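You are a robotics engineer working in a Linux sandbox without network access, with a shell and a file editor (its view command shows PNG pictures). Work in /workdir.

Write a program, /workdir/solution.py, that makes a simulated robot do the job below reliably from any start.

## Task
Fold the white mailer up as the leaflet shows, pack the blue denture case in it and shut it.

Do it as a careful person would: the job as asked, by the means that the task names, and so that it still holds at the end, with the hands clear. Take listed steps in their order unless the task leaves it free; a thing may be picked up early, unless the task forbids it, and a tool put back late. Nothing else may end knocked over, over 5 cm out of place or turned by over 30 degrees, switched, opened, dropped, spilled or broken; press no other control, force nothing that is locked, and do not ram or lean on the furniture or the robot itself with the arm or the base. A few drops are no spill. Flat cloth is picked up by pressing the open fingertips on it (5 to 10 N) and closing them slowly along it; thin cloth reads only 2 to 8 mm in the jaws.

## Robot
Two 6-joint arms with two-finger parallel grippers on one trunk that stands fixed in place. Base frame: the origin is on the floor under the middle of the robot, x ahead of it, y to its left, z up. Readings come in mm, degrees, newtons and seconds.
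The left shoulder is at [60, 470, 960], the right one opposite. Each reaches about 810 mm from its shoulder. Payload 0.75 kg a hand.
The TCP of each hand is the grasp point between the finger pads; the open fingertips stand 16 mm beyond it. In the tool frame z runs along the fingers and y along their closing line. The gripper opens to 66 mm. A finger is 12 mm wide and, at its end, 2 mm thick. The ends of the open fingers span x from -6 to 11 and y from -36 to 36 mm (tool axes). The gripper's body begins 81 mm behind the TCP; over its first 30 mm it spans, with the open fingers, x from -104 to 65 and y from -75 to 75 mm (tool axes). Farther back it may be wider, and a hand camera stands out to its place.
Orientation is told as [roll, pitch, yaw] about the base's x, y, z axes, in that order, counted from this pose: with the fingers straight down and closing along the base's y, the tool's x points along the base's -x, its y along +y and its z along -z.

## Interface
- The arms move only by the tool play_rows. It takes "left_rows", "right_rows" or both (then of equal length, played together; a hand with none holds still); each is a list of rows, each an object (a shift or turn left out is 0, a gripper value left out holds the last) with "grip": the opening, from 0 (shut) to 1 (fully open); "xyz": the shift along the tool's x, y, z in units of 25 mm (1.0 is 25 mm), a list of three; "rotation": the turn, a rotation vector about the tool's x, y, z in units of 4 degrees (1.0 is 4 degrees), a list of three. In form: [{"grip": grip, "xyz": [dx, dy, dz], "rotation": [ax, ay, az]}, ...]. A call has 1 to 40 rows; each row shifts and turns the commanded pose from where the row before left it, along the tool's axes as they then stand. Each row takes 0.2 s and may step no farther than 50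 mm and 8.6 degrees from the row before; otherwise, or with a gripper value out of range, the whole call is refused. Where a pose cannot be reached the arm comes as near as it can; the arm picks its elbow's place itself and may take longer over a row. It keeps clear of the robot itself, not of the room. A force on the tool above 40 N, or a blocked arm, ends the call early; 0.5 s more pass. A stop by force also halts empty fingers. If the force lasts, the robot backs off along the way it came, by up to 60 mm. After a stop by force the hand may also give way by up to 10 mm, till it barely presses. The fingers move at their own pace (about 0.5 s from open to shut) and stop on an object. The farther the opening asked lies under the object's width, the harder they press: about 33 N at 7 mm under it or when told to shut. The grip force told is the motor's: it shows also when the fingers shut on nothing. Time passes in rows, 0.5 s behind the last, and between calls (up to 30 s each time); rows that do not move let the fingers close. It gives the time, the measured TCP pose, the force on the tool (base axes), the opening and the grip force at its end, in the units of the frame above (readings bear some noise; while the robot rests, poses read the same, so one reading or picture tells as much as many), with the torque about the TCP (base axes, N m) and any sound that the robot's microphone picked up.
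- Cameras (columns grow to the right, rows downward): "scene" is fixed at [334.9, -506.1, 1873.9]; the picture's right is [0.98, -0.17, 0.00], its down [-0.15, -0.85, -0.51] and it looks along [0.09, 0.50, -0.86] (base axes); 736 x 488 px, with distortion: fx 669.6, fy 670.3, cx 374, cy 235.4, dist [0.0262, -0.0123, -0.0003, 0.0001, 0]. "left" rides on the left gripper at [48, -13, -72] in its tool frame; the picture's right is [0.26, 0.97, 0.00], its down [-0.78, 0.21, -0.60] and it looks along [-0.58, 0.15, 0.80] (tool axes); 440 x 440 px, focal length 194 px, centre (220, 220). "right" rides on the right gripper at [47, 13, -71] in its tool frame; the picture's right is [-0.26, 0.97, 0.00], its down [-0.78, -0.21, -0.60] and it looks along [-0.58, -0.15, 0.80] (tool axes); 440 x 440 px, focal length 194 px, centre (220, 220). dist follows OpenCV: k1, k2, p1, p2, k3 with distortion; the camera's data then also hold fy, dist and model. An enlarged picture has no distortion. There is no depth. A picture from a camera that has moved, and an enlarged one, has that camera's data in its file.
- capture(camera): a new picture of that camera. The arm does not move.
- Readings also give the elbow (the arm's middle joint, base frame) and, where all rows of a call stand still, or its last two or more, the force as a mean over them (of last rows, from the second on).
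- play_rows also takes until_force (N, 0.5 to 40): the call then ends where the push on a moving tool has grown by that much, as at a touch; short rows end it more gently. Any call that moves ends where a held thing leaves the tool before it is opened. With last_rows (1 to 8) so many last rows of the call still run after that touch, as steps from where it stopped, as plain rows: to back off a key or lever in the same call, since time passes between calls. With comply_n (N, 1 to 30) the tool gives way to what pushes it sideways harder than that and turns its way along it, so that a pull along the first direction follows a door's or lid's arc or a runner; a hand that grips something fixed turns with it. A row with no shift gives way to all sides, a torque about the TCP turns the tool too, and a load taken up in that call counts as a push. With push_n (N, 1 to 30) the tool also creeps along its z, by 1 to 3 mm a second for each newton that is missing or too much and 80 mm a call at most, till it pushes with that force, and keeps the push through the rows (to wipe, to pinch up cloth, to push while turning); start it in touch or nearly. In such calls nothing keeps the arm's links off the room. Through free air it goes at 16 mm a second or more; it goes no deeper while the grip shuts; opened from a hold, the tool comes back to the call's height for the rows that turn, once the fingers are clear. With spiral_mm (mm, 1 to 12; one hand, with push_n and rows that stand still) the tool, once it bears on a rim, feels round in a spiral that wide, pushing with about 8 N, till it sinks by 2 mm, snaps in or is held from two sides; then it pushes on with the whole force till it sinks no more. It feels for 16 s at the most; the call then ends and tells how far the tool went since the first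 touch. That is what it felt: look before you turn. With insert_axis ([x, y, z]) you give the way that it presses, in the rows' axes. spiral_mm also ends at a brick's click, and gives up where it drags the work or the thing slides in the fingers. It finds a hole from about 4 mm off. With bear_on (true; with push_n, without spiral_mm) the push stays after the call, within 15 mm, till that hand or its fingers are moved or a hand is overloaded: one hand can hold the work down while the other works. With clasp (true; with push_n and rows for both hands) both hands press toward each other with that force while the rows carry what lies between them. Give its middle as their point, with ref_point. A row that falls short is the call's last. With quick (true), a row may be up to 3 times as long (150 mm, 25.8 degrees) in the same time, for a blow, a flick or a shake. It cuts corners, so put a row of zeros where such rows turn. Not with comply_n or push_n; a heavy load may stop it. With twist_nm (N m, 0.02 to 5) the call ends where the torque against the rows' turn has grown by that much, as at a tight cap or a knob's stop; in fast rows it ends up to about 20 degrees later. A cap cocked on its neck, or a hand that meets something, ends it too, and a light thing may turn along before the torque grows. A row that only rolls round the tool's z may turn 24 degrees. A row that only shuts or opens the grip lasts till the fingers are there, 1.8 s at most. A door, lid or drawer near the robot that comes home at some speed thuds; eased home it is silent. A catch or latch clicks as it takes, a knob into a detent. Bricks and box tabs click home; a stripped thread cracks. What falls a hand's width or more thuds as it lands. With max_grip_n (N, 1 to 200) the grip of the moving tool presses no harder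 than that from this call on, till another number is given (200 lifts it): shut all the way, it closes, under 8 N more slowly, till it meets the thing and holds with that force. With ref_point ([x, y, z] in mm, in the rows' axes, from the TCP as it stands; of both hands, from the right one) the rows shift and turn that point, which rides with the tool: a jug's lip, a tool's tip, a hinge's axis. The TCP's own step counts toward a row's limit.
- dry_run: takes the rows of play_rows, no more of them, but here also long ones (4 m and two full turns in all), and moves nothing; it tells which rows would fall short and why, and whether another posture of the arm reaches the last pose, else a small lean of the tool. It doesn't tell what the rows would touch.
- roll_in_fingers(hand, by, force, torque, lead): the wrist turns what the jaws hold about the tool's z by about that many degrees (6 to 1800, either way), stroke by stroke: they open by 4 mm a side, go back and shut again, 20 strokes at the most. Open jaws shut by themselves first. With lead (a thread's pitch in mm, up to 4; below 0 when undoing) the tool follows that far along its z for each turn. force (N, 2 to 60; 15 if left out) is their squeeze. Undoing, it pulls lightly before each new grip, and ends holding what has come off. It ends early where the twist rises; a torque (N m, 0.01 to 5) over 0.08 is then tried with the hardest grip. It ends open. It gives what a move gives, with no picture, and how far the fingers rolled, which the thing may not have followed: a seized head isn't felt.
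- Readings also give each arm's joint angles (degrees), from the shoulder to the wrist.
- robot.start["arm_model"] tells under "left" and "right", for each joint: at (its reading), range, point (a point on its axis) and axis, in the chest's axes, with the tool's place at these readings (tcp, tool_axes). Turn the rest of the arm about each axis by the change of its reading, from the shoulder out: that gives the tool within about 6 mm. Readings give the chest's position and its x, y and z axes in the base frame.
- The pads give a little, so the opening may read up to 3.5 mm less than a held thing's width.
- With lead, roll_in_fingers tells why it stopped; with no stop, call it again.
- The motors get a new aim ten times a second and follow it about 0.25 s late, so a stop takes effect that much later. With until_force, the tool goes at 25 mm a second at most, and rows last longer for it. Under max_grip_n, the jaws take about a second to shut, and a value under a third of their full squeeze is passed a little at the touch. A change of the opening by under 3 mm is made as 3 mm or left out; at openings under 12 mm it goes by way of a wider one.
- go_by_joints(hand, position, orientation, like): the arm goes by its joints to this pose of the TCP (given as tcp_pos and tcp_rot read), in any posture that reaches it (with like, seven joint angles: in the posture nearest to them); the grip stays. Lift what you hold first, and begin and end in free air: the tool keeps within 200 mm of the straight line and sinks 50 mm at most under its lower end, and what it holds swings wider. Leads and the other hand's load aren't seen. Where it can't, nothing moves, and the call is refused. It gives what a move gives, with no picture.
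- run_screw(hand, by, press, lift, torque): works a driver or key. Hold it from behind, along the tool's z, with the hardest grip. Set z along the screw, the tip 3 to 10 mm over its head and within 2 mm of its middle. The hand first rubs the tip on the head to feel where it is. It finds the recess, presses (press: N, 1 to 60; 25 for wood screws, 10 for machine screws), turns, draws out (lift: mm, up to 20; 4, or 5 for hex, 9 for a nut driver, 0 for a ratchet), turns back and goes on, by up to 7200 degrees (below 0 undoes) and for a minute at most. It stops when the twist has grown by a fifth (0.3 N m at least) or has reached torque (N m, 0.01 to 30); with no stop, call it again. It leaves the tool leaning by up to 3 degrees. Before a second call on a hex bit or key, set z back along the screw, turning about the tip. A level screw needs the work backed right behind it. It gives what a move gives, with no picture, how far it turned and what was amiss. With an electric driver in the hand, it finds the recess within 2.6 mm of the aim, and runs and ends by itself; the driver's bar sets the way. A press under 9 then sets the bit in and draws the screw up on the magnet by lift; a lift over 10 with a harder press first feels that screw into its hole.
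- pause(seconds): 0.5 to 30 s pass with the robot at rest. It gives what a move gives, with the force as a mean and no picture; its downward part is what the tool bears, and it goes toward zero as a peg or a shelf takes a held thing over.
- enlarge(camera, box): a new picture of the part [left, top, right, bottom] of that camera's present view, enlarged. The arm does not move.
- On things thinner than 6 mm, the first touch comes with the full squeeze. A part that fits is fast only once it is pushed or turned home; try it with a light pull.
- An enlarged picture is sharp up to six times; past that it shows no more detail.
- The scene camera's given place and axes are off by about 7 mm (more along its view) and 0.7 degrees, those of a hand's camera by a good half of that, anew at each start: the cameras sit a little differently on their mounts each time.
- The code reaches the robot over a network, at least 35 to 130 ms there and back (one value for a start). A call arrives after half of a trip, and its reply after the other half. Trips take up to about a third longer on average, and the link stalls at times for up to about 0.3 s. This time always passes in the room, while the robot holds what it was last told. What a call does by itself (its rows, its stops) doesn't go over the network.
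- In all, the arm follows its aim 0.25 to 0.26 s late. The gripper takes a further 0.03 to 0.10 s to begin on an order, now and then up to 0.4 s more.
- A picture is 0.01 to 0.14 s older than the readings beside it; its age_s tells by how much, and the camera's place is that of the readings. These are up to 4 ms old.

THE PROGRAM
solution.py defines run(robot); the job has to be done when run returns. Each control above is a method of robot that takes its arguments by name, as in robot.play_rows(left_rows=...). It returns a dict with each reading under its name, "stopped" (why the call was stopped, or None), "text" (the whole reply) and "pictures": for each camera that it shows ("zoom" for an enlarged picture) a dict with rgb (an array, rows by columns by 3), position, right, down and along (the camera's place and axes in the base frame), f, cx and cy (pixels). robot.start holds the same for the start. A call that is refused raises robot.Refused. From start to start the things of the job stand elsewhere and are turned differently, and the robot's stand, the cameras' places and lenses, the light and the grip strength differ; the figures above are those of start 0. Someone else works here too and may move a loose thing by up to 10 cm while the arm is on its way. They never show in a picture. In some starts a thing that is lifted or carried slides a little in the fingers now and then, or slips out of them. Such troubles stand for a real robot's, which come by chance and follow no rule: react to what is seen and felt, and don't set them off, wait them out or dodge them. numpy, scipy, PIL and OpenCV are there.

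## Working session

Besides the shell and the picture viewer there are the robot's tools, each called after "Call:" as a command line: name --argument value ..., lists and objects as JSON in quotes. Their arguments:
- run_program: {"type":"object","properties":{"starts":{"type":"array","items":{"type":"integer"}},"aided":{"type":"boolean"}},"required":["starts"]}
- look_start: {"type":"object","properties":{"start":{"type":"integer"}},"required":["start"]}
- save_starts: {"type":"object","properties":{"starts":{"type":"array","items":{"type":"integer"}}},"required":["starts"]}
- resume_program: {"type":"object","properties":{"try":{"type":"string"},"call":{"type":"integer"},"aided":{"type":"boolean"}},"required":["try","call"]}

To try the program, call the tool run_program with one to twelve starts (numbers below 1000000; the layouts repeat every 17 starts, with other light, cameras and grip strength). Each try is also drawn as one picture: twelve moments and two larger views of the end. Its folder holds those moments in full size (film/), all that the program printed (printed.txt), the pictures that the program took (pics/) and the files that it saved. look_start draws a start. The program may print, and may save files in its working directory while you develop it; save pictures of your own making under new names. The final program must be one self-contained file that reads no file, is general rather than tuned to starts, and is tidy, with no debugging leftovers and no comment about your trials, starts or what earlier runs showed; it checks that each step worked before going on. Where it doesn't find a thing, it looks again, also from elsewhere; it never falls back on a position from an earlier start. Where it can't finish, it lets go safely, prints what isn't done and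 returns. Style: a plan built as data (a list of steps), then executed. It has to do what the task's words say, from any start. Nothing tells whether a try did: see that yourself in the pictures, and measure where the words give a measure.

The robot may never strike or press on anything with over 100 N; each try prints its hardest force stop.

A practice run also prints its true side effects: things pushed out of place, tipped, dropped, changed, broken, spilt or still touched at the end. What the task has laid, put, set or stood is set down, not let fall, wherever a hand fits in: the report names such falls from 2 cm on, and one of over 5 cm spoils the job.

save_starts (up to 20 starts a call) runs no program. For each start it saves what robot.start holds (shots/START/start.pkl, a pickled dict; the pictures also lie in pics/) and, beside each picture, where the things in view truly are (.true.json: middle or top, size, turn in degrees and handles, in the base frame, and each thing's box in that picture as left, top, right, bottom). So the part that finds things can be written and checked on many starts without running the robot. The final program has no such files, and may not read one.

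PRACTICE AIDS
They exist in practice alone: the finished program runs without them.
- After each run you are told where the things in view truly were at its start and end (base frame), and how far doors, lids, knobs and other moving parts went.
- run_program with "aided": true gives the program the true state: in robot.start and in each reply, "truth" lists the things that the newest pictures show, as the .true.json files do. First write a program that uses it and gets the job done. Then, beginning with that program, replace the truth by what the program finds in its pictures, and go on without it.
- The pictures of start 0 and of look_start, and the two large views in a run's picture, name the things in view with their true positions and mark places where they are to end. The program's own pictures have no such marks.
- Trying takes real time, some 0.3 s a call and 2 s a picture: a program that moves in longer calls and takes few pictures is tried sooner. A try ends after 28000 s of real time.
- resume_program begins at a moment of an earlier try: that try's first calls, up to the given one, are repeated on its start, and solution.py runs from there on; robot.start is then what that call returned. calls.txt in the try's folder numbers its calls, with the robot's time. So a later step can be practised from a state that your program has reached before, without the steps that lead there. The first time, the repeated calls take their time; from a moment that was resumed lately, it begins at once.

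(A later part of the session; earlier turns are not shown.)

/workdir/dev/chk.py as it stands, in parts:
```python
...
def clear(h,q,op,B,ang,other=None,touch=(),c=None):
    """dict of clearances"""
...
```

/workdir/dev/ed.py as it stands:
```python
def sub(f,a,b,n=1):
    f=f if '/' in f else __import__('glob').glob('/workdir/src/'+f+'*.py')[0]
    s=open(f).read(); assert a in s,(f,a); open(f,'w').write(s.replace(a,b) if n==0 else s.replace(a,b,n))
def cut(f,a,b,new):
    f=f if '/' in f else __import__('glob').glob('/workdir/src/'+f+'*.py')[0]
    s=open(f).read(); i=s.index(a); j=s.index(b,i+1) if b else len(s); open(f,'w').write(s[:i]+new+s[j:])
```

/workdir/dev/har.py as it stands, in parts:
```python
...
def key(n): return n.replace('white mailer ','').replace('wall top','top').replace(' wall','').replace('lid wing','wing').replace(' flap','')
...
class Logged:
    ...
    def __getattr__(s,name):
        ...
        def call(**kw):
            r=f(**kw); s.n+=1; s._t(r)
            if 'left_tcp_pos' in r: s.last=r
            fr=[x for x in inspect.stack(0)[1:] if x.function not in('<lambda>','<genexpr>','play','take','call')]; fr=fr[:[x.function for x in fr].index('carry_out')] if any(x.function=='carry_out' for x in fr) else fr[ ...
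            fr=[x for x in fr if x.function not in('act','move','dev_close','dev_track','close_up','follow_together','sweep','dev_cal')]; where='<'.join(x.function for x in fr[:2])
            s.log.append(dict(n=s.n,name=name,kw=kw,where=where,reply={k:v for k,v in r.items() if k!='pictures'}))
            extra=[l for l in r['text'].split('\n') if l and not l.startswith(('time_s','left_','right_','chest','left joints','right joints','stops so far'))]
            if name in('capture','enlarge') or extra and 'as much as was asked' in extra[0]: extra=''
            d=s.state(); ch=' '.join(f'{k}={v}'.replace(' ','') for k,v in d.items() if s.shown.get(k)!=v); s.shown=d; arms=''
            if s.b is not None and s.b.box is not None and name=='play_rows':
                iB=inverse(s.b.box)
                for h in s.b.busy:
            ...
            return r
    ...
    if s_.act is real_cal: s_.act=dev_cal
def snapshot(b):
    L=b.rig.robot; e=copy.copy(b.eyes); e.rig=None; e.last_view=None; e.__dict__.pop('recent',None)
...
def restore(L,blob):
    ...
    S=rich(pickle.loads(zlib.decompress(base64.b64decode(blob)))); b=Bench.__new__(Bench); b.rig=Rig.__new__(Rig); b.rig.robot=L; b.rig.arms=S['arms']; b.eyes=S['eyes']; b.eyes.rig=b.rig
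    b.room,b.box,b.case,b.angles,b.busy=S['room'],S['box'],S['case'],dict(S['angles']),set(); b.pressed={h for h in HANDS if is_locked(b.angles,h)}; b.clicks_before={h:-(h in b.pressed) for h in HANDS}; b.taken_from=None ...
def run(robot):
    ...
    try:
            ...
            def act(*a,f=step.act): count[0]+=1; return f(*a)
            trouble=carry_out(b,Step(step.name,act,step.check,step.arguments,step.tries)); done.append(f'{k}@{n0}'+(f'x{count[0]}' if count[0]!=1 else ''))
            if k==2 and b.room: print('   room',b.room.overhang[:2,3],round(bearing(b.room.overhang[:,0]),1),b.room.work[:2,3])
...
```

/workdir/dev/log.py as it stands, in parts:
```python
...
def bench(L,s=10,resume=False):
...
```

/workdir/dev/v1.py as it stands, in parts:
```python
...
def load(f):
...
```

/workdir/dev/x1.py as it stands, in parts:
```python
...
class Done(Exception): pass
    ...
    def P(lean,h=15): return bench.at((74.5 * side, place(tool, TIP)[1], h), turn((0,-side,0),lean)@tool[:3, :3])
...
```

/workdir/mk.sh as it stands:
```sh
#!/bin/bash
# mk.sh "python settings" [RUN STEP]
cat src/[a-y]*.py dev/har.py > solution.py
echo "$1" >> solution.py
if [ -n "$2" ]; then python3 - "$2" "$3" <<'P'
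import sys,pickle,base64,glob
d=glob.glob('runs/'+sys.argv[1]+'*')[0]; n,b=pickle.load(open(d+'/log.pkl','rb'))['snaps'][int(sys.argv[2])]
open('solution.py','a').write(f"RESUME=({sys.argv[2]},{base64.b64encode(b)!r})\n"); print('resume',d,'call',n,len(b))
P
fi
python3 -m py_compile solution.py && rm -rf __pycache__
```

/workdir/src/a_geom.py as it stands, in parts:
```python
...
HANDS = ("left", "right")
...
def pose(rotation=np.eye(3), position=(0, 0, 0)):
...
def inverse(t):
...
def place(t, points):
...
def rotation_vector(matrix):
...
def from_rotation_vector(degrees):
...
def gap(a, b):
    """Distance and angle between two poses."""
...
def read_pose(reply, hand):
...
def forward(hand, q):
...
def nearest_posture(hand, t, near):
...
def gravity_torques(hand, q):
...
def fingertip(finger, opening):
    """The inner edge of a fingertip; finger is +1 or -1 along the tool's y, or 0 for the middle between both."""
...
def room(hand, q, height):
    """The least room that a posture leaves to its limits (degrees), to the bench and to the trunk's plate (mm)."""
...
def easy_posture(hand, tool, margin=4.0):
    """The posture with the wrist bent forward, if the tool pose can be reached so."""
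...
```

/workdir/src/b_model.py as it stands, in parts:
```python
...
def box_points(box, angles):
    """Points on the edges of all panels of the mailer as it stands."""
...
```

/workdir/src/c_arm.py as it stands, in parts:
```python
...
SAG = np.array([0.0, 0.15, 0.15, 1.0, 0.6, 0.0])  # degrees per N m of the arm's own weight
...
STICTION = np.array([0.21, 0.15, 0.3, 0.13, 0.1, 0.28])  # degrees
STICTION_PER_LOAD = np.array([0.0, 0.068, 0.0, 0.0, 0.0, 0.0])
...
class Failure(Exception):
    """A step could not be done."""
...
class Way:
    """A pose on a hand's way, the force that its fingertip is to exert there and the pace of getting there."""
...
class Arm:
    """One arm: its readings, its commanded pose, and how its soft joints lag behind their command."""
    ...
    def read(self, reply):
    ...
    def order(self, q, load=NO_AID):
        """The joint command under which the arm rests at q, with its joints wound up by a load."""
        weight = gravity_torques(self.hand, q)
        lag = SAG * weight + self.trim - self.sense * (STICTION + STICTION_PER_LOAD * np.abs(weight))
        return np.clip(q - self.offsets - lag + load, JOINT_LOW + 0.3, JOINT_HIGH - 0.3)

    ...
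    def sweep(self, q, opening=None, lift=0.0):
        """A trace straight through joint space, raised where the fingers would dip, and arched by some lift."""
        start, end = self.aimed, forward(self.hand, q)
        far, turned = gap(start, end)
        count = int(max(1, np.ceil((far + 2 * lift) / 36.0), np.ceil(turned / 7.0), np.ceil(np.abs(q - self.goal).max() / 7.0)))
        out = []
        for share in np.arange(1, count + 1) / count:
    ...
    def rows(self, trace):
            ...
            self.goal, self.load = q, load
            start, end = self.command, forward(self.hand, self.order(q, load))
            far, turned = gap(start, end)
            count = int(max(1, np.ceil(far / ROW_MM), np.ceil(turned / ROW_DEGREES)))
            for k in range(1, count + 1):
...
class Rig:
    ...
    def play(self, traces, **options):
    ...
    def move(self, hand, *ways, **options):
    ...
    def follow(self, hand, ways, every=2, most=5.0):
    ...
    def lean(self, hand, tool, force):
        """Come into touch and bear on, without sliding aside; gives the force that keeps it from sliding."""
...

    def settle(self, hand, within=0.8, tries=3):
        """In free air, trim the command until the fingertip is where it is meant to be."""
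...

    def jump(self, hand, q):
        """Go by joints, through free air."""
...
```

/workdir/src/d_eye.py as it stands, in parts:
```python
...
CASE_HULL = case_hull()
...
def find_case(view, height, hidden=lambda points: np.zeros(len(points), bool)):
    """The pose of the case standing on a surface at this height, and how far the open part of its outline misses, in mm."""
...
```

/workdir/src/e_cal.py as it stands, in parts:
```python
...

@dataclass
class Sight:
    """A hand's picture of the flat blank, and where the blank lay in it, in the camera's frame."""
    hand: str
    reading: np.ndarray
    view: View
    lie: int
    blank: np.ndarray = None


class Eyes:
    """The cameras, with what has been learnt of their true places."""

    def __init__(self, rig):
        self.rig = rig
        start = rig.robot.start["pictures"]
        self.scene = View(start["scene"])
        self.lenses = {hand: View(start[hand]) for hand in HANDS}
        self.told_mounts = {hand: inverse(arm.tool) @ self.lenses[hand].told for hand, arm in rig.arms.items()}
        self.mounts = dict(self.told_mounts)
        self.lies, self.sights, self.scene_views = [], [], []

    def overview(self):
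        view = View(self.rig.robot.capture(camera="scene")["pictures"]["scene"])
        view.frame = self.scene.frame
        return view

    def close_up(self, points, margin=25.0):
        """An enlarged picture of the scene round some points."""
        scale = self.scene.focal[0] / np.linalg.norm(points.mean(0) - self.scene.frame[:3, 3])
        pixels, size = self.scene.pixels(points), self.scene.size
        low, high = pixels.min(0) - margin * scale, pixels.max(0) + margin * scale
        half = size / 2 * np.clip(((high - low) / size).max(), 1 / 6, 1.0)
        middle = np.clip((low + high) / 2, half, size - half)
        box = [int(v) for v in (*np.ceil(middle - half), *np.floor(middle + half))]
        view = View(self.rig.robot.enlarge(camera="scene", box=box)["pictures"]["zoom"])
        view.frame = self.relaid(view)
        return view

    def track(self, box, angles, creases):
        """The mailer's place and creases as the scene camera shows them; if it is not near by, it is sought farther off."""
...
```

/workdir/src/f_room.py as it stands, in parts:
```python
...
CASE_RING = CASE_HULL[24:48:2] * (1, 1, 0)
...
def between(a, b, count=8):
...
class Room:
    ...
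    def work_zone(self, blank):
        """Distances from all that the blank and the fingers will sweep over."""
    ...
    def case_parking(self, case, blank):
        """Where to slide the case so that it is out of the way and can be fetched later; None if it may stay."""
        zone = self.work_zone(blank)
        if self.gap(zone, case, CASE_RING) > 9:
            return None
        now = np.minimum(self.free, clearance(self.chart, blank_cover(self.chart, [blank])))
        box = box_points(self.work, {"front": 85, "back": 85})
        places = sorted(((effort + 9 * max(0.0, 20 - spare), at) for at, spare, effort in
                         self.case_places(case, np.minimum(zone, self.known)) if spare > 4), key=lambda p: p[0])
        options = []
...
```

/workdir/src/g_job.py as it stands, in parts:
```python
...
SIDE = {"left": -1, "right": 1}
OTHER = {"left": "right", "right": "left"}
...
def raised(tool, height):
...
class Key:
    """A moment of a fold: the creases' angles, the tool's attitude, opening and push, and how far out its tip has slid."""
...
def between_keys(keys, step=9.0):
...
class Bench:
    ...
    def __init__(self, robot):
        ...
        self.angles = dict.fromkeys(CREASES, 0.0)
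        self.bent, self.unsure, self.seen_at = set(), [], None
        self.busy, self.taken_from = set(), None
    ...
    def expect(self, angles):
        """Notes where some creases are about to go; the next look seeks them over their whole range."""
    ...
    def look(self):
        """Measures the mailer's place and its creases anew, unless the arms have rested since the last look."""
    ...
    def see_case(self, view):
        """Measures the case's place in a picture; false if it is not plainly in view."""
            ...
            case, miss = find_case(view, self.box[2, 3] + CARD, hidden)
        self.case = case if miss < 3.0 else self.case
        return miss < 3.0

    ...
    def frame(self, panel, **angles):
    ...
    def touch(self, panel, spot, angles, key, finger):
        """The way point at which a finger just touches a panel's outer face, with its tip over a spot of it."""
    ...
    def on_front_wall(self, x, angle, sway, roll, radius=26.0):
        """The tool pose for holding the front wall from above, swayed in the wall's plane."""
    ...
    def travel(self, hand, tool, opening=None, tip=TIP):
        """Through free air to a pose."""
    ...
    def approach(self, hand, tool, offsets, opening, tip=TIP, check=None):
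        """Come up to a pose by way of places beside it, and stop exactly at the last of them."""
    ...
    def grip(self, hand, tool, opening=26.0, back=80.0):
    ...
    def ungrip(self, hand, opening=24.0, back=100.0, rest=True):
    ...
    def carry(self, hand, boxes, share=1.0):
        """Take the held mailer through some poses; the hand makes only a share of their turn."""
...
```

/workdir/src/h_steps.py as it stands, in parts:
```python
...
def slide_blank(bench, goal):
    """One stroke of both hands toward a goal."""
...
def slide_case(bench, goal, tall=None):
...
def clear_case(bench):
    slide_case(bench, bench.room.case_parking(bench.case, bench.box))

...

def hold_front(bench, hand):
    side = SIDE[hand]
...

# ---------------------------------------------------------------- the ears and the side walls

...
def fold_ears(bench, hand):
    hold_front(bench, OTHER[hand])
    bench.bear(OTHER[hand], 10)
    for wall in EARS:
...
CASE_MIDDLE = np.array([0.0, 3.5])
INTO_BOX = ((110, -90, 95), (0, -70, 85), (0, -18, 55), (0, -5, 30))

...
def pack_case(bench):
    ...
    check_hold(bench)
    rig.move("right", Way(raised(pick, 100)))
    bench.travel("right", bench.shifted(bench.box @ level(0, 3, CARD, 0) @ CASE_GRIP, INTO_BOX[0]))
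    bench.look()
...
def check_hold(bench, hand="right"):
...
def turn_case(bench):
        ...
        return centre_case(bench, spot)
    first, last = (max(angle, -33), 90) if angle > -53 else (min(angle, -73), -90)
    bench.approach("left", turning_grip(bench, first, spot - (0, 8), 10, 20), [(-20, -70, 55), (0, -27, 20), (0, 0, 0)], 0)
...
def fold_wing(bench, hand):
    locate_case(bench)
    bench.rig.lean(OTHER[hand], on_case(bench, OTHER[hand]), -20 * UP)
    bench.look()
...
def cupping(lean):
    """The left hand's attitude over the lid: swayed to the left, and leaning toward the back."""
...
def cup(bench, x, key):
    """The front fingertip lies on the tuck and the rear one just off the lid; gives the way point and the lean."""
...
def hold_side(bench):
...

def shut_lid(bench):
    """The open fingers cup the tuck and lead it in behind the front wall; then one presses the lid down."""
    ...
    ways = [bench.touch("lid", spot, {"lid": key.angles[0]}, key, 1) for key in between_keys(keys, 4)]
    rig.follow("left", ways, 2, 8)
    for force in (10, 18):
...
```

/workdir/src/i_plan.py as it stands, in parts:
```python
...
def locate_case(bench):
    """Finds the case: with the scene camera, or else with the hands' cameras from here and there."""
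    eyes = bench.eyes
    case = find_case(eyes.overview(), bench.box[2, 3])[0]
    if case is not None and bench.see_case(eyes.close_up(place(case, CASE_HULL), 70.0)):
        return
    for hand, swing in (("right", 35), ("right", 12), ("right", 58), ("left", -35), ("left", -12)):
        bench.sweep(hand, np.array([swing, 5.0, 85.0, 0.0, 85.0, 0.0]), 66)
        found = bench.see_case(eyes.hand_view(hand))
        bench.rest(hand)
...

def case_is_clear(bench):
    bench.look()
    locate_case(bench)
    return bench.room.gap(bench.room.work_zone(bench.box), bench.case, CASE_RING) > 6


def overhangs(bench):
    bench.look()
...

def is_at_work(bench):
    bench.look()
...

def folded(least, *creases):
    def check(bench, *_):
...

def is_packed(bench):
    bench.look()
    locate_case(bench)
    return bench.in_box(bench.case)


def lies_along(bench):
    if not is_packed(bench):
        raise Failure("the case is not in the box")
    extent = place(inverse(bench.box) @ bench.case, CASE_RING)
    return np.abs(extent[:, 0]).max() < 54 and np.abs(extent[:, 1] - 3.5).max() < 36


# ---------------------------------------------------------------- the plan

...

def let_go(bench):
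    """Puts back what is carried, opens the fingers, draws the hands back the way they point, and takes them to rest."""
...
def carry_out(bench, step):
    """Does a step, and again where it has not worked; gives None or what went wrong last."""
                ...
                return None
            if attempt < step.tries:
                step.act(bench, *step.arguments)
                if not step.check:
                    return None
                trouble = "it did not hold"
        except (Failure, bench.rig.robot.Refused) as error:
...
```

```bash
cd /workdir && python3 - <<'E'
import pickle,numpy as np
L=pickle.load(open('runs/058_start0/log.pkl','rb'))['log']
for e in L:
    if 617<=e['n']<=637 and e['name']=='play_rows':
        r=e['reply']; print(e['n'],e['where'],len(e['kw'].get('right_rows',[])),r['right_tcp_pos'],r['right_joint angles'],r['right_moment'])
E
grep "cal " runs/052_start0/printed.txt; grep -n "MIDDLE *=" src/*.py
```

```text
617 travel<approach 15 [548.0, -91.2, 885.8] [23.8, 64.9, 0.0, 27.9, 48.6, 87.3, -45.1] [-0.07, 0.07, 0.0]
618 approach<fold_wing 4 [518.2, -26.6, 848.9] [30.6, 65.0, 0.0, 35.2, 50.0, 75.4, -46.8] [-0.07, 0.02, 0.03]
619 settle<approach 1 [518.2, -27.7, 846.0] [30.6, 64.6, 0.0, 36.5, 50.1, 74.6, -48.3] [-0.07, 0.04, 0.02]
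620 settle<approach 1 [520.6, -28.6, 852.7] [30.3, 64.6, 0.0, 35.3, 50.1, 75.4, -48.3] [0.02, 0.03, 0.06]
621 settle<approach 1 [519.5, -29.8, 842.3] [30.3, 65.0, 0.0, 36.3, 50.1, 74.6, -47.9] [0.04, -0.02, -0.02]
622 follow<fold_wing 2 [506.9, -36.1, 839.7] [30.3, 65.2, 0.0, 36.2, 49.4, 78.6, -47.2] [0.05, 0.02, 0.0]
623 follow<fold_wing 2 [497.2, -42.3, 844.5] [30.3, 62.4, 0.0, 40.6, 49.1, 79.1, -49.4] [-0.07, 0.0, 0.01]
624 follow<fold_wing 2 [484.5, -43.8, 850.4] [30.7, 56.5, 0.0, 51.7, 51.1, 74.0, -55.6] [-0.07, -0.04, 0.0]
625 follow<fold_wing 2 [467.6, -42.4, 850.1] [31.9, 51.9, 0.0, 60.9, 52.5, 68.9, -62.2] [-0.07, 0.01, 0.01]
626 follow<fold_wing 2 [454.8, -41.3, 846.2] [32.8, 49.3, 0.0, 66.9, 54.1, 65.2, -67.5] [-0.04, 0.01, 0.03]
627 follow<fold_wing 2 [454.0, -40.6, 845.9] [33.1, 47.6, 0.0, 70.4, 55.6, 61.5, -72.4] [-0.05, 0.02, 0.02]
628 follow<fold_wing 2 [447.5, -35.1, 845.7] [34.1, 46.3, 0.0, 72.8, 56.6, 58.9, -75.8] [-0.04, 0.0, -0.01]
629 follow<fold_wing 2 [441.2, -26.7, 845.9] [35.5, 45.3, 0.0, 74.6, 57.5, 56.0, -79.1] [-0.05, 0.02, 0.01]
630 follow<fold_wing 2 [444.2, -21.7, 848.4] [36.0, 44.7, 0.0, 75.5, 58.6, 53.1, -74.9] [-0.06, -0.06, 0.06]
631 follow<fold_wing 2 [442.5, -11.6, 846.1] [37.2, 45.2, 0.0, 75.1, 59.2, 51.1, -69.0] [-0.03, -0.06, 0.06]
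632 follow<fold_wing 2 [448.0, -4.9, 845.7] [37.7, 45.7, 0.0, 74.5, 60.1, 48.9, -64.4] [-0.05, -0.04, 0.12]
633 follow<fold_wing 2 [450.4, 6.4, 843.1] [38.7, 46.9, 0.0, 72.8, 60.7, 47.3, -58.9] [-0.04, -0.01, 0.11]
634 follow<fold_wing 1 [451.4, 7.5, 844.3] [38.7, 47.0, 0.0, 72.5, 60.7, 47.3, -58.4] [0.05, -0.02, 0.01]
636 fold_wing 10 [457.2, -31.5, 851.8] [34.3, 46.1, 0.0, 71.5, 55.5, 57.3, -77.6] [-0.06, 0.01, 0.02]
637 withdraw<fold_wing 6 [473.8, -101.1, 901.8] [26.5, 37.5, 0.0, 77.6, 53.8, 64.3, -79.8] [0.03, 0.04, -0.07]
   cal 21 1 [379.7  46.2 738.2] -44.1 [-0.4 -0.   0.4  1.9  0.4  1.6] [-0.3  0.3 -0.1  1.6  0.1 -1. ]
   cal 33 2 [373.4   5.8 738.5] -45.1 [-0.4 -0.   0.4  1.9  0.4  1.6] [-0.3  0.2 -0.1  1.6  0.2 -0.9]
src/e_cal.py:6:MIDDLE = np.array([388.0, 52.0])  # where both hands work well
src/h_steps.py:314:CASE_MIDDLE = np.array([0.0, 3.5])
```

```bash
cd /workdir && cat > dev/t35.py <<'E'
exec(open('/workdir/dev/all.py').read())
# replay commands and compare joints with the commanded joints
D={h:[] for h in HANDS}
for run in sys.argv[1:]:
    d=glob.glob('/workdir/runs/'+run+'*')[0]; L=pickle.load(open(d+'/log.pkl','rb'))['log']; cmd={}; arms=None; qc={}
    for e in L:
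        r=e['reply']
        if 'left_tcp_pos' not in r: continue
        if arms is None: arms={h:Arm(h,r) for h in HANDS}
        prev={h:a.reading for h,a in arms.items()}
        for a in arms.values(): a.read(r)
        if e['name']=='go_by_joints':
            h=e['kw']['hand']; cmd[h]=read_pose({h+'_tcp_pos':e['kw']['position'],h+'_tcp_rot':e['kw']['orientation']},h)
        if r.get('stopped'): cmd={}
        for h in list(cmd):
            rows=e['kw'].get(h+'_rows',[]); 
            for row in rows: cmd[h]=cmd[h]@pose(from_rotation_vector(4*np.array(row.get('rotation',[0,0,0.]))),25*np.array(row['xyz']))
            q=nearest_posture(h,cmd[h],arms[h].reading)
            if rows and q is not None:
                if e['where'].startswith('settle') and h in qc: D[h].append((e['n'],q-qc[h],arms[h].reading-prev[h],arms[h].reading-q,gravity_torques(h,q),prev[h]-qc[h]))
                qc[h]=q
    for h in HANDS:
        A=np.array([x[1:] for x in D[h]]); print(run,h,len(A)); D[h]=[]
        for j in range(6):
            dc,dq,lag,g,lag0=A[:,:,j].T; res=lag-SAG[j]*g; mv=np.abs(dq)>.08; up=mv&(dq>0); dn=mv&(dq<0)
            print(f'  j{j+1} n {up.sum()}/{dn.sum()} up {res[up].mean():.2f}+-{res[up].std():.2f} down {res[dn].mean():.2f}+-{res[dn].std():.2f} half {(res[dn].mean()-res[up].mean())/2:.2f} model {STICTION[j]+STICTION_PER_LOAD[j]*np.abs(g).mean():.2f}  stuck {(~mv&(np.abs(dc)>.1)).sum()}')
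E
OMP_NUM_THREADS=1 python3 dev/t35.py 052_start0 052_start16; for r in 052_start0 052_start16; do python3 - $r <<'E'
import sys,re,numpy as np
L=open(f'/workdir/runs/{sys.argv[1]}/printed.txt').read().split('\n'); out=[]
for a,b in zip(L,L[1:]):
    if 'settle<' in a and 'settle<' not in b:
        out.append([round(float(np.linalg.norm([float(x) for x in m.split()])),1) for m in re.findall(r'e\[([^]]*)\]',a)])
print(out)
E
done
```

```text
052_start0 left 45
  j1 n 16/14 up -0.40+-0.15 down 0.08+-0.14 half 0.24 model 0.21  stuck 6
  j2 n 17/11 up -0.52+-0.11 down 0.84+-0.15 half 0.68 model 0.62  stuck 13
  j3 n 14/17 up -0.50+-0.16 down 0.06+-0.31 half 0.28 model 0.30  stuck 11
  j4 n 18/25 up -0.04+-0.36 down -0.02+-0.31 half 0.01 model 0.13  stuck 2
  j5 n 19/11 up -0.04+-0.20 down 0.15+-0.15 half 0.09 model 0.10  stuck 8
  j6 n 21/19 up -0.37+-0.50 down 0.02+-0.41 half 0.19 model 0.28  stuck 4
052_start0 right 35
  j1 n 12/3 up -0.34+-0.14 down 0.34+-0.08 half 0.34 model 0.21  stuck 6
  j2 n 14/13 up -0.13+-0.51 down 1.14+-0.16 half 0.64 model 0.71  stuck 7
  j3 n 12/14 up -0.94+-0.31 down -0.10+-0.35 half 0.42 model 0.30  stuck 8
  j4 n 16/12 up 0.02+-0.41 down 0.14+-0.27 half 0.06 model 0.13  stuck 4
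  j5 n 11/17 up 0.05+-0.13 down 0.17+-0.21 half 0.06 model 0.10  stuck 3
  j6 n 13/14 up -0.17+-0.31 down 0.43+-0.34 half 0.30 model 0.28  stuck 7
052_start16 left 33
  j1 n 9/11 up -0.21+-0.34 down 0.43+-0.17 half 0.32 model 0.21  stuck 11
  j2 n 12/12 up -0.55+-0.20 down 0.80+-0.40 half 0.67 model 0.61  stuck 5
  j3 n 8/15 up -0.54+-0.27 down 0.23+-0.52 half 0.39 model 0.30  stuck 6
  j4 n 13/17 up -0.17+-0.69 down 0.14+-0.52 half 0.15 model 0.13  stuck 1
  j5 n 12/16 up -0.29+-0.23 down 0.01+-0.34 half 0.15 model 0.10  stuck 4
  j6 n 14/14 up -0.32+-0.69 down 0.34+-0.67 half 0.33 model 0.28  stuck 5
052_start16 right 58
  j1 n 13/14 up -0.13+-0.20 down 0.41+-0.13 half 0.27 model 0.21  stuck 11
  j2 n 20/22 up -0.64+-0.55 down 0.93+-0.43 half 0.79 model 0.74  stuck 9
  j3 n 22/21 up -0.47+-0.45 down 0.45+-0.42 half 0.46 model 0.30  stuck 11
  j4 n 24/25 up -0.09+-0.44 down 0.14+-0.28 half 0.12 model 0.13  stuck 5
  j5 n 23/28 up -0.02+-0.21 down 0.07+-0.20 half 0.05 model 0.10  stuck 4
  j6 n 27/24 up -0.26+-0.46 down 0.36+-0.48 half 0.31 model 0.28  stuck 7
[[0.5], [0.7, 0.8], [1.7], [1.1, 2.8], [1.4], [1.7, 1.1], [0.3, 1.3], [0.9], [4.9, 2.0], [1.0], [0.9], [1.4, 0.8], [1.3, 1.9], [1.0], [1.3, 1.2], [2.5, 1.5], [0.6], [2.1, 0.7], [2.5, 0.9], [4.9, 2.3], [1.5], [1.7, 1.2], [2.6, 0.7], [3.4, 1.6], [2.2], [2.2, 0.9], [1.5, 0.5], [3.8, 0.8]]
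[[1.1], [1.5], [1.4, 0.1], [0.7, 0.9], [0.8], [4.5, 1.7], [0.7], [0.5, 1.6], [1.1, 1.4], [0.5], [2.6, 4.1], [1.7], [0.5], [0.7, 2.1], [0.3, 2.2], [0.8], [2.1, 0.7], [2.3, 1.8], [2.2], [1.6, 3.3], [2.8, 2.3], [0.3, 3.0], [2.0], [2.4, 2.7], [2.5, 0.5], [1.6], [2.3], [4.4, 3.2], [0.6], [2.9], [1.7], [3.1], [1.9], [2.2], [1.6]]
```

```bash
cd /workdir && cat > dev/t36.py <<'E'
exec(open('/workdir/dev/all.py').read())
np.set_printoptions(precision=2)
d=glob.glob('/workdir/runs/'+sys.argv[1]+'*')[0]; P=pickle.load(open(d+'/log.pkl','rb')); h=sys.argv[2]; a,b=map(int,sys.argv[3:5])
import zlib
k=max(k for k,(n,_) in P['snaps'].items() if n<=a); n0,blob=P['snaps'][k]; S=pickle.loads(zlib.decompress(blob))['arms'][h][2]; cmd=S['command']; print('trim',S['trim'],'off',S['offsets']); arm=None
for e in P['log']:
    r=e['reply']
    if e['n']<=n0 or e['name']!='play_rows': continue
    arm=Arm(h,r); rows=e['kw'].get(h+'_rows',[])
    for row in rows: cmd=cmd@pose(from_rotation_vector(4*np.array(row.get('rotation',[0,0,0.]))),25*np.array(row['xyz']))
    q=nearest_posture(h,cmd,arm.reading)
    if rows and a<=e['n']<=b: print(e['n'],e['where'][:8],q,'lag',arm.reading-q-SAG*gravity_torques(h,q))
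E
OMP_NUM_THREADS=1 python3 dev/t36.py 058 right 617 646;  grep -E "^\[(61[89]|62[01])\]" runs/058*/printed.txt
```

```text
trim [-0.08  0.54 -1.24 -0.14  0.41 -0.39] off [-0.32  0.22 -0.09  1.65  0.15 -0.94]
617 travel<a [ 23.98  63.94  27.65  49.36  87.11 -45.78] lag [-0.18 -0.55 -0.33 -0.26  0.19  0.68]
618 approach [ 30.74  61.77  37.1   50.86  74.47 -48.11] lag [-0.14  1.73 -2.56 -0.35  0.95  1.36]
619 settle<a [ 30.17  61.42  38.11  50.94  74.   -49.58] lag [ 0.4   1.71 -2.29 -0.32  0.63  1.31]
620 settle<a [ 30.05  61.42  37.24  50.94  74.52 -49.58] lag [ 0.25  1.63 -2.44 -0.28  0.82  1.25]
621 settle<a [ 30.62  63.2   38.59  50.61  73.93 -48.91] lag [-0.32  0.33 -2.91 -0.01  0.73  1.01]
622 follow<f [ 30.28  63.55  36.83  49.91  78.28 -48.13] lag [ 0.03  0.12 -1.16 -0.01  0.32  0.93]
623 follow<f [ 31.22  58.82  42.65  50.36  78.38 -50.86] lag [-0.91  2.13 -2.63 -0.76  0.79  1.48]
624 follow<f [ 32.09  53.6   52.62  51.87  73.96 -56.47] lag [-1.38  1.48 -1.51 -0.29  0.11  0.89]
625 follow<f [ 33.15  49.56  61.47  53.4   69.17 -63.04] lag [-1.28  0.92 -1.13 -0.42 -0.21  0.84]
626 follow<f [ 34.08  46.87  67.9   55.23  64.96 -68.93] lag [-1.31  1.05 -1.55 -0.66  0.31  1.46]
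627 follow<f [ 34.67  45.19  71.07  56.59  61.56 -73.38] lag [-1.6   1.01 -1.2  -0.53 -0.03  0.98]
628 follow<f [ 35.68  43.85  73.52  57.58  58.74 -76.85] lag [-1.58  1.12 -1.24 -0.51  0.18  1.03]
629 follow<f [ 36.66  42.79  75.17  58.39  55.81 -80.08] lag [-1.18  1.2  -1.07 -0.41  0.21  0.93]
630 follow<f [ 37.19  42.46  75.58  59.35  53.27 -74.72] lag [-1.19  0.91 -0.63 -0.3  -0.09 -0.17]
631 follow<f [ 37.97  44.39  74.57  60.07  51.17 -69.29] lag [-0.77 -0.56  0.01 -0.49 -0.01  0.33]
632 follow<f [ 38.42  45.03  73.62  60.86  49.06 -64.41] lag [-0.72 -0.71  0.33 -0.36 -0.1   0.03]
633 follow<f [ 38.96  46.08  72.21  61.36  47.13 -59.11] lag [-0.28 -0.55  0.07 -0.25  0.16  0.15]
634 follow<f [ 38.93  46.    72.2   61.54  47.05 -59.15] lag [-0.25 -0.37 -0.26 -0.41  0.27  0.74]
636 fold_win [ 33.82  45.21  71.57  56.33  57.32 -78.71] lag [ 0.47 -0.46 -0.6  -0.37 -0.02  1.13]
637 withdraw [ 26.32  35.28  77.85  53.95  64.54 -80.32] lag [ 0.18  0.93 -0.77  0.34 -0.22  0.51]
638 rest<wit [ -9.93 -23.77 114.52  -1.63  73.91   0.25] lag [ 0.25  0.21 -0.67  0.02  0.31  0.28]
642 travel<a [33.61 35.05 87.29 42.85 56.9  78.41] lag [ 0.06 -0.83 -0.03 -0.52  0.21  0.27]
644 approach [38.94 42.17 80.61 43.74 53.38 81.88] lag [-0.06 -0.46 -0.46 -0.65  0.57  0.87]
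645 settle<a [38.41 42.69 78.64 44.11 54.05 81.13] lag [ 0.46 -0.58 -0.28 -0.64  0.03  1.33]
646 lean<hol [39.18 44.09 79.   42.79 53.09 80.31] lag [-0.3  -0.89 -0.97  0.36  0.32  0.98]
[618] 1059s play approach<fold_wing l:e[-1.8 -0.4 -0.2] F[ 3.  7. 24.] w29 r:e[-1.9  0.2  1.7] F[-3. 10. -2.] w0 
[619] 1060s play settle<approach l:e[-1.8 -0.4 -0.2] F[ 3.  7. 24.] w29 r:e[-1.1 -0.2 -1.2] F[-2. 11. -1.] w0 
[620] 1060s play settle<approach l:e[-1.8 -0.4 -0.2] F[ 4.  7. 24.] w29 r:e[0.9 2.  5.6] F[-0.  3. -1.] w0 
[621] 1061s play settle<approach l:e[-1.8 -0.4 -0.2] F[ 4.  7. 24.] w29 r:e[ 1.7  0.6 -4.6] F[ 1. -2.  1.] w0 
```

```bash
cd /workdir && python3 - <<'E'
exec(open('dev/ed.py').read())
sub('c_','''        lag = SAG * weight + self.trim - self.sense *''','''        lag = SAG * weight - self.sense *''')
sub('c_','''            start, end = self.command, forward(self.hand, self.order(q, load))
''','''            start, end = self.command, forward(self.hand, self.order(q, load))
            end = pose(from_rotation_vector(self.trim[3:]) @ end[:3, :3], end[:3, 3] + self.trim[:3])
''')
sub('c_','''        start, end = self.aimed, forward(self.hand, q)
        far, turned = gap(start, end)
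        count = int(max(1, np.ceil((far + 2 * lift)''','''        start, end = self.aimed, forward(self.hand, q)
        far, turned = gap(start, end)
        self.trim = np.zeros(6)
        count = int(max(1, np.ceil((far + 2 * lift)''')
cut('c_','    def settle(','    def jump(','''    def settle(self, hand):
        """In free air, trim the command until the fingertip is where it is meant to be."""
        arm = self.arms[hand]
        for within in (0.8, 1.5, 2.2, 3.5):
            if np.linalg.norm(arm.miss()) < within:
                break
            miss = arm.goal - arm.joints
            off = np.abs(miss) > 0.06
            short, aimed = forward(hand, arm.goal - miss * off), arm.aimed
            arm.trim = arm.trim + np.r_[aimed[:3, 3] - short[:3, 3], rotation_vector(aimed[:3, :3] @ short[:3, :3].T)]
            arm.sense = np.where(off, np.sign(miss), arm.sense)
            self.play({hand: [(arm.goal, arm.load, None)]})

''')
E
grep -n "trim" src/*.py
```

```text
src/c_arm.py:37:        self.trim = np.zeros(6)
src/c_arm.py:110:        self.trim = np.zeros(6)
src/c_arm.py:129:            end = pose(from_rotation_vector(self.trim[3:]) @ end[:3, :3], end[:3, 3] + self.trim[:3])
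src/c_arm.py:207:        """In free air, trim the command until the fingertip is where it is meant to be."""
src/c_arm.py:215:            arm.trim = arm.trim + np.r_[aimed[:3, 3] - short[:3, 3], rotation_vector(aimed[:3, :3] @ short[:3, :3].T)]
src/c_arm.py:222:        arm.trim, arm.sense = np.zeros(6), np.sign(q - arm.joints)
```

```bash
cd /workdir && python3 - <<'E'
exec(open('dev/ed.py').read())
cut('h_','def hold_front(','# ---------------------------------------------------------------- the ears','''def front_hold(bench, hand):
    side = SIDE[hand]
    return bench.on_front_wall(30 * side, bench.angles["front"], -15 * side, side)


def carry_to(bench, goal):
    """One hand draws the mailer to a place by its front wall."""
    def spare(hand):
        tool = inverse(bench.box) @ front_hold(bench, hand)
        postures = [easy_posture(hand, at @ tool) for at in (raised(bench.box, 80), bench.box, goal)]
        return min(12.0, *(-99.0 if q is None else room(hand, q, goal[2, 3]) for q in postures))

    hand = max(("right", "left"), key=spare)
    bench.grip(hand, front_hold(bench, hand))
    bench.look()
    bench.carry(hand, [raised(at, 1.5) for at in between(bench.box, goal, 5)] + [goal])
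    bench.ungrip(hand)


''')
sub('h_','''    hold_front(bench, OTHER[hand])
''','''    bench.grip(OTHER[hand], front_hold(bench, OTHER[hand]))
''')
sub('h_','''(max(angle, -33), 90) if angle > -53 else (min(angle, -73), -90)''','''(max(angle, -33), 96) if angle > -53 else (min(angle, -73), -92)''')
sub('h_','INTO_BOX = ((110, -90, 95), (0, -70, 85), (0, -18, 55), (0, -5, 30))','INTO_BOX = ((110, -90, 72), (0, -70, 70), (0, -18, 60), (0, -5, 30))')
sub('h_','''    rig.move("right", Way(raised(pick, 100)))
    bench.travel(''','''    rig.move("right", Way(raised(pick, 72)))
    check_hold(bench)
    bench.travel(''')
cut('h_','def shut_lid(','    rig.follow("left", ways, 2, 8)','''CUPPING = (((0, 76), (30, 5)), ((12, 110), (30, 5)), ((30, 117), (30, 4)), ((45, 119), (30, 2)), ((62, 118), (29, 1)),
           ((69, 112), (25, 0)), ((77, 100), (17, -1)))


def shut_lid(bench):
    """The open fingers cup the tuck and lead it in behind the front wall; then one presses the lid down."""
    hold_side(bench)
    bench.look()
    rig, x, lid, tuck = bench.rig, -12, bench.angles["lid"], bench.angles["tuck"]
    keys = [Key((lid, tuck - 8), (30, 5), 36)] + [Key((max(angles[0], lid + 4), max(angles[1], tuck)), spots, 36, 2)
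                                                 for angles, spots in CUPPING]
    ways, leans = zip(*(cup(bench, x, key) for key in between_keys(keys)))
    bench.approach("left", ways[0].tool, [(0, -30, 30), (0, 0, 5)], 36, fingertip(-1, 36))
    bench.expect({"lid": 90, "tuck": 90})
    rig.follow("left", ways)
    spot = x, place(inverse(bench.box @ bench.frame("lid", lid=77)) @ ways[-1].tool, fingertip(1, 36))[1]
    rig.arms["left"].point = fingertip(1, 66)
    keys = [Key((angle,), cupping(leans[-1] - less), opening, 2)
            for angle, less, opening in ((78, 0, 36), (78, 3, 46), (78, 6, 56), (79, 8, 66))] + [Key((91,), cupping(6), 66, 4)]
    ways = [bench.touch("lid", spot, {"lid": key.angles[0]}, key, 1) for key in between_keys(keys, 4)]
''')
sub('h_','''    slide_case(bench, bench.room.case_parking(bench.case, bench.box))''','''    slide_case(bench, bench.room.case_parking(bench.case, bench.box), box_points(bench.box, bench.angles))''')
sub('f_','''        """Where to slide the case so that it is out of the way and can be fetched later; None if it may stay."""
        zone = self.work_zone(blank)
        if self.gap(zone, case, CASE_RING) > 9:
            return None
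''','''        """Where to slide the case so that it is out of the way and can be fetched later."""
        zone = self.work_zone(blank)
''')
sub('f_','if spare > 4), key','if spare > 6), key')
cut('i_','def case_is_clear(','def overhangs(','''def case_is_clear(bench):
    bench.look()
    locate_case(bench)
    return bench.room.gap(bench.room.work_zone(bench.box), bench.case, CASE_RING) > 3


''')
cut('i_','def is_at_work(','def folded(','''def is_near(bench, goal, far, turned):
    bench.look()
    return (np.array(gap(bench.box, goal)) < (far, turned)).all()


def is_at_edge(bench):
    return is_near(bench, bench.room.overhang, 32, 9)


def is_at_work(bench):
    """Once the lid hangs over the front wall, the mailer stays where it is."""
    return is_near(bench, bench.room.work, 15, 7) or bench.angles["lid"] > 20


''')
cut('i_','@dataclass','def let_go(','''@dataclass
class Step:
    """Something to do until its check holds; a step with no check is done once it has run through.
    The steps that it needs are checked, and done again if need be, before each try."""
    name: str
    act: object
    check: object = None
    arguments: tuple = ()
    needs: tuple = ()
    tries: int = 4


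CLEAR = Step("slide the case out of the way", clear_case, case_is_clear)
OVERHANG = Step("slide the mailer to the bench's edge", lambda bench: slide_blank(bench, bench.room.overhang), overhangs,
                needs=(CLEAR,), tries=8)
AT_EDGE = Step("bring the mailer back to the edge", lambda bench: carry_to(bench, bench.room.overhang), is_at_edge)
AT_WORK = Step("set the mailer between the hands", lambda bench: carry_to(bench, bench.room.work), is_at_work)
PACKED = Step("pack the case", pack_case, is_packed, needs=(AT_WORK,), tries=8)
ALONG = Step("turn the case along the box", turn_case, lies_along, needs=(PACKED, AT_WORK), tries=5)

PLAN = [
    Step("park the arms", park_arms),
    Step("calibrate on the flat mailer", calibrate, None, (11,)),
    Step("survey the bench", survey),
    CLEAR,
    OVERHANG,
    Step("calibrate at the place of work", calibrate, None, (6,)),
    Step("fold the front wall up", fold_front, folded(70, "front"), needs=(CLEAR, OVERHANG)),
    Step("raise the back wall", raise_back, folded(30, "back"), needs=(AT_EDGE,)),
    Step("fold the back wall up", fold_back, folded(72, "back"), needs=(AT_EDGE,)),
    AT_WORK,
    Step("fold the left ears in", fold_ears, folded(72, "left back ear", "left front ear"), ("left",), (AT_WORK,)),
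    Step("fold the right ears in", fold_ears, folded(72, "right back ear", "right front ear"), ("right",), (AT_WORK,)),
    Step("roll the left wall over its ears", fold_side, side_is_home, ("left",), (AT_WORK,)),
    Step("roll the right wall over its ears", fold_side, side_is_home, ("right",), (AT_WORK,)),
    Step("fold the tuck", fold_tuck, folded(52, "tuck"), needs=(AT_WORK,)),
    PACKED,
    ALONG,
    Step("fold the left wing", fold_wing, folded(70, "left wing"), ("left",), (AT_WORK, ALONG)),
    Step("fold the right wing", fold_wing, folded(70, "right wing"), ("right",), (AT_WORK, ALONG)),
    Step("shut the lid", shut_lid, is_shut, needs=(AT_WORK,)),
]


''')
sub('i_','''def lies_along(bench):
    if not is_packed(bench):
        raise Failure("the case is not in the box")
    extent = place(inverse(bench.box) @ bench.case, CASE_RING)
    return np.abs(extent[:, 0]).max() < 54 and np.abs(extent[:, 1] - 3.5).max() < 36
''','''def lies_along(bench):
    return is_packed(bench) and (np.abs(place(inverse(bench.box) @ bench.case, CASE_RING)[:, :2] - CASE_MIDDLE) < (54, 37)).all()


def is_shut(bench):
    bench.look()
    return bench.angles["lid"] > 86 and bench.angles["tuck"] > 70
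''')
sub('i_','''            if attempt < step.tries:
                step.act(''','''            if attempt < step.tries:
                for need in step.needs:
                    if carry_out(bench, need):
                        return "could not " + need.name
                step.act(''')
sub('i_','''def is_packed(bench):
    bench.look()
    locate_case(bench)
''','''def is_packed(bench):
    bench.look()
    locate_case(bench)
''')
sub('g_','''    eyes = bench.eyes
    case = find_case(eyes.overview(), bench.box[2, 3])[0]
    if case is not None and bench.see_case(eyes.close_up(place(case, CASE_HULL), 70.0)):
        return
''','''    eyes = bench.eyes
    if bench.case is not None and bench.case_seen_at == bench.rig.calls:
        return
    case = find_case(eyes.overview(), bench.box[2, 3])[0]
    if case is not None and bench.see_case(eyes.close_up(place(case, CASE_HULL), 70.0)):
        return
''')
sub('g_','''        self.case = case if miss < 3.0 else self.case
''','''        if miss < 3.0:
            self.case, self.case_seen_at = case, self.rig.calls
''')
sub('g_','self.bent, self.unsure, self.seen_at = set(), [], None','self.bent, self.unsure, self.seen_at, self.case_seen_at = set(), [], None, None')
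sub('h_','''    locate_case(bench)
    bench.rig.lean(OTHER[hand]''','''    bench.rig.lean(OTHER[hand]''')
s=open('dev/har.py').read()
s=s.replace("b.seen_at=None;","b.seen_at=b.case_seen_at=None;")
s=s.replace("trouble=carry_out(b,Step(step.name,act,step.check,step.arguments,step.tries)); done.append(f'{k}@{n0}'+(f'x{count[0]}' if count[0]!=1 else ''))",
"NEEDS.clear(); trouble=carry_out(b,replace(step,act=act)); done.append(f'{k}@{n0}'+(f'x{count[0]}' if count[0]!=1 else '')+''.join(NEEDS[step in SUBS and count[0]:] if 0 else [x for x in NEEDS if x!='+'+step.name[:9]]))")
s=s.replace("def snapshot(b):","""NEEDS=[]; SUBS=(CLEAR,OVERHANG,AT_EDGE,AT_WORK,PACKED,ALONG)
for s_ in SUBS:
    def noted(b,*a,f=s_.act,n=s_.name): NEEDS.append('+'+n[:9]); print('  -- ',n); return f(b,*a)
    s_.act=noted
def snapshot(b):""")
s=s.replace("NEEDS[step in SUBS and count[0]:] if 0 else ","").replace("step.name[:9]","step.name[:14]").replace("n[:9]","n[:14]").replace("'dev_cal')","'dev_cal','noted')")
open('dev/har.py','w').write(s)
E
./mk.sh "USE_TRUTH=False"
```

```text
Traceback (most recent call last):
  File "<stdin>", line 154, in <module>
  File "<string>", line 3, in sub
AssertionError: ('/workdir/src/g_job.py', '    eyes = bench.eyes\n    case = find_case(eyes.overview(), bench.box[2, 3])[0]\n    if case is not None and bench.see_case(eyes.close_up(place(case, CASE_HULL), 70.0)):\n        return\n')
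```

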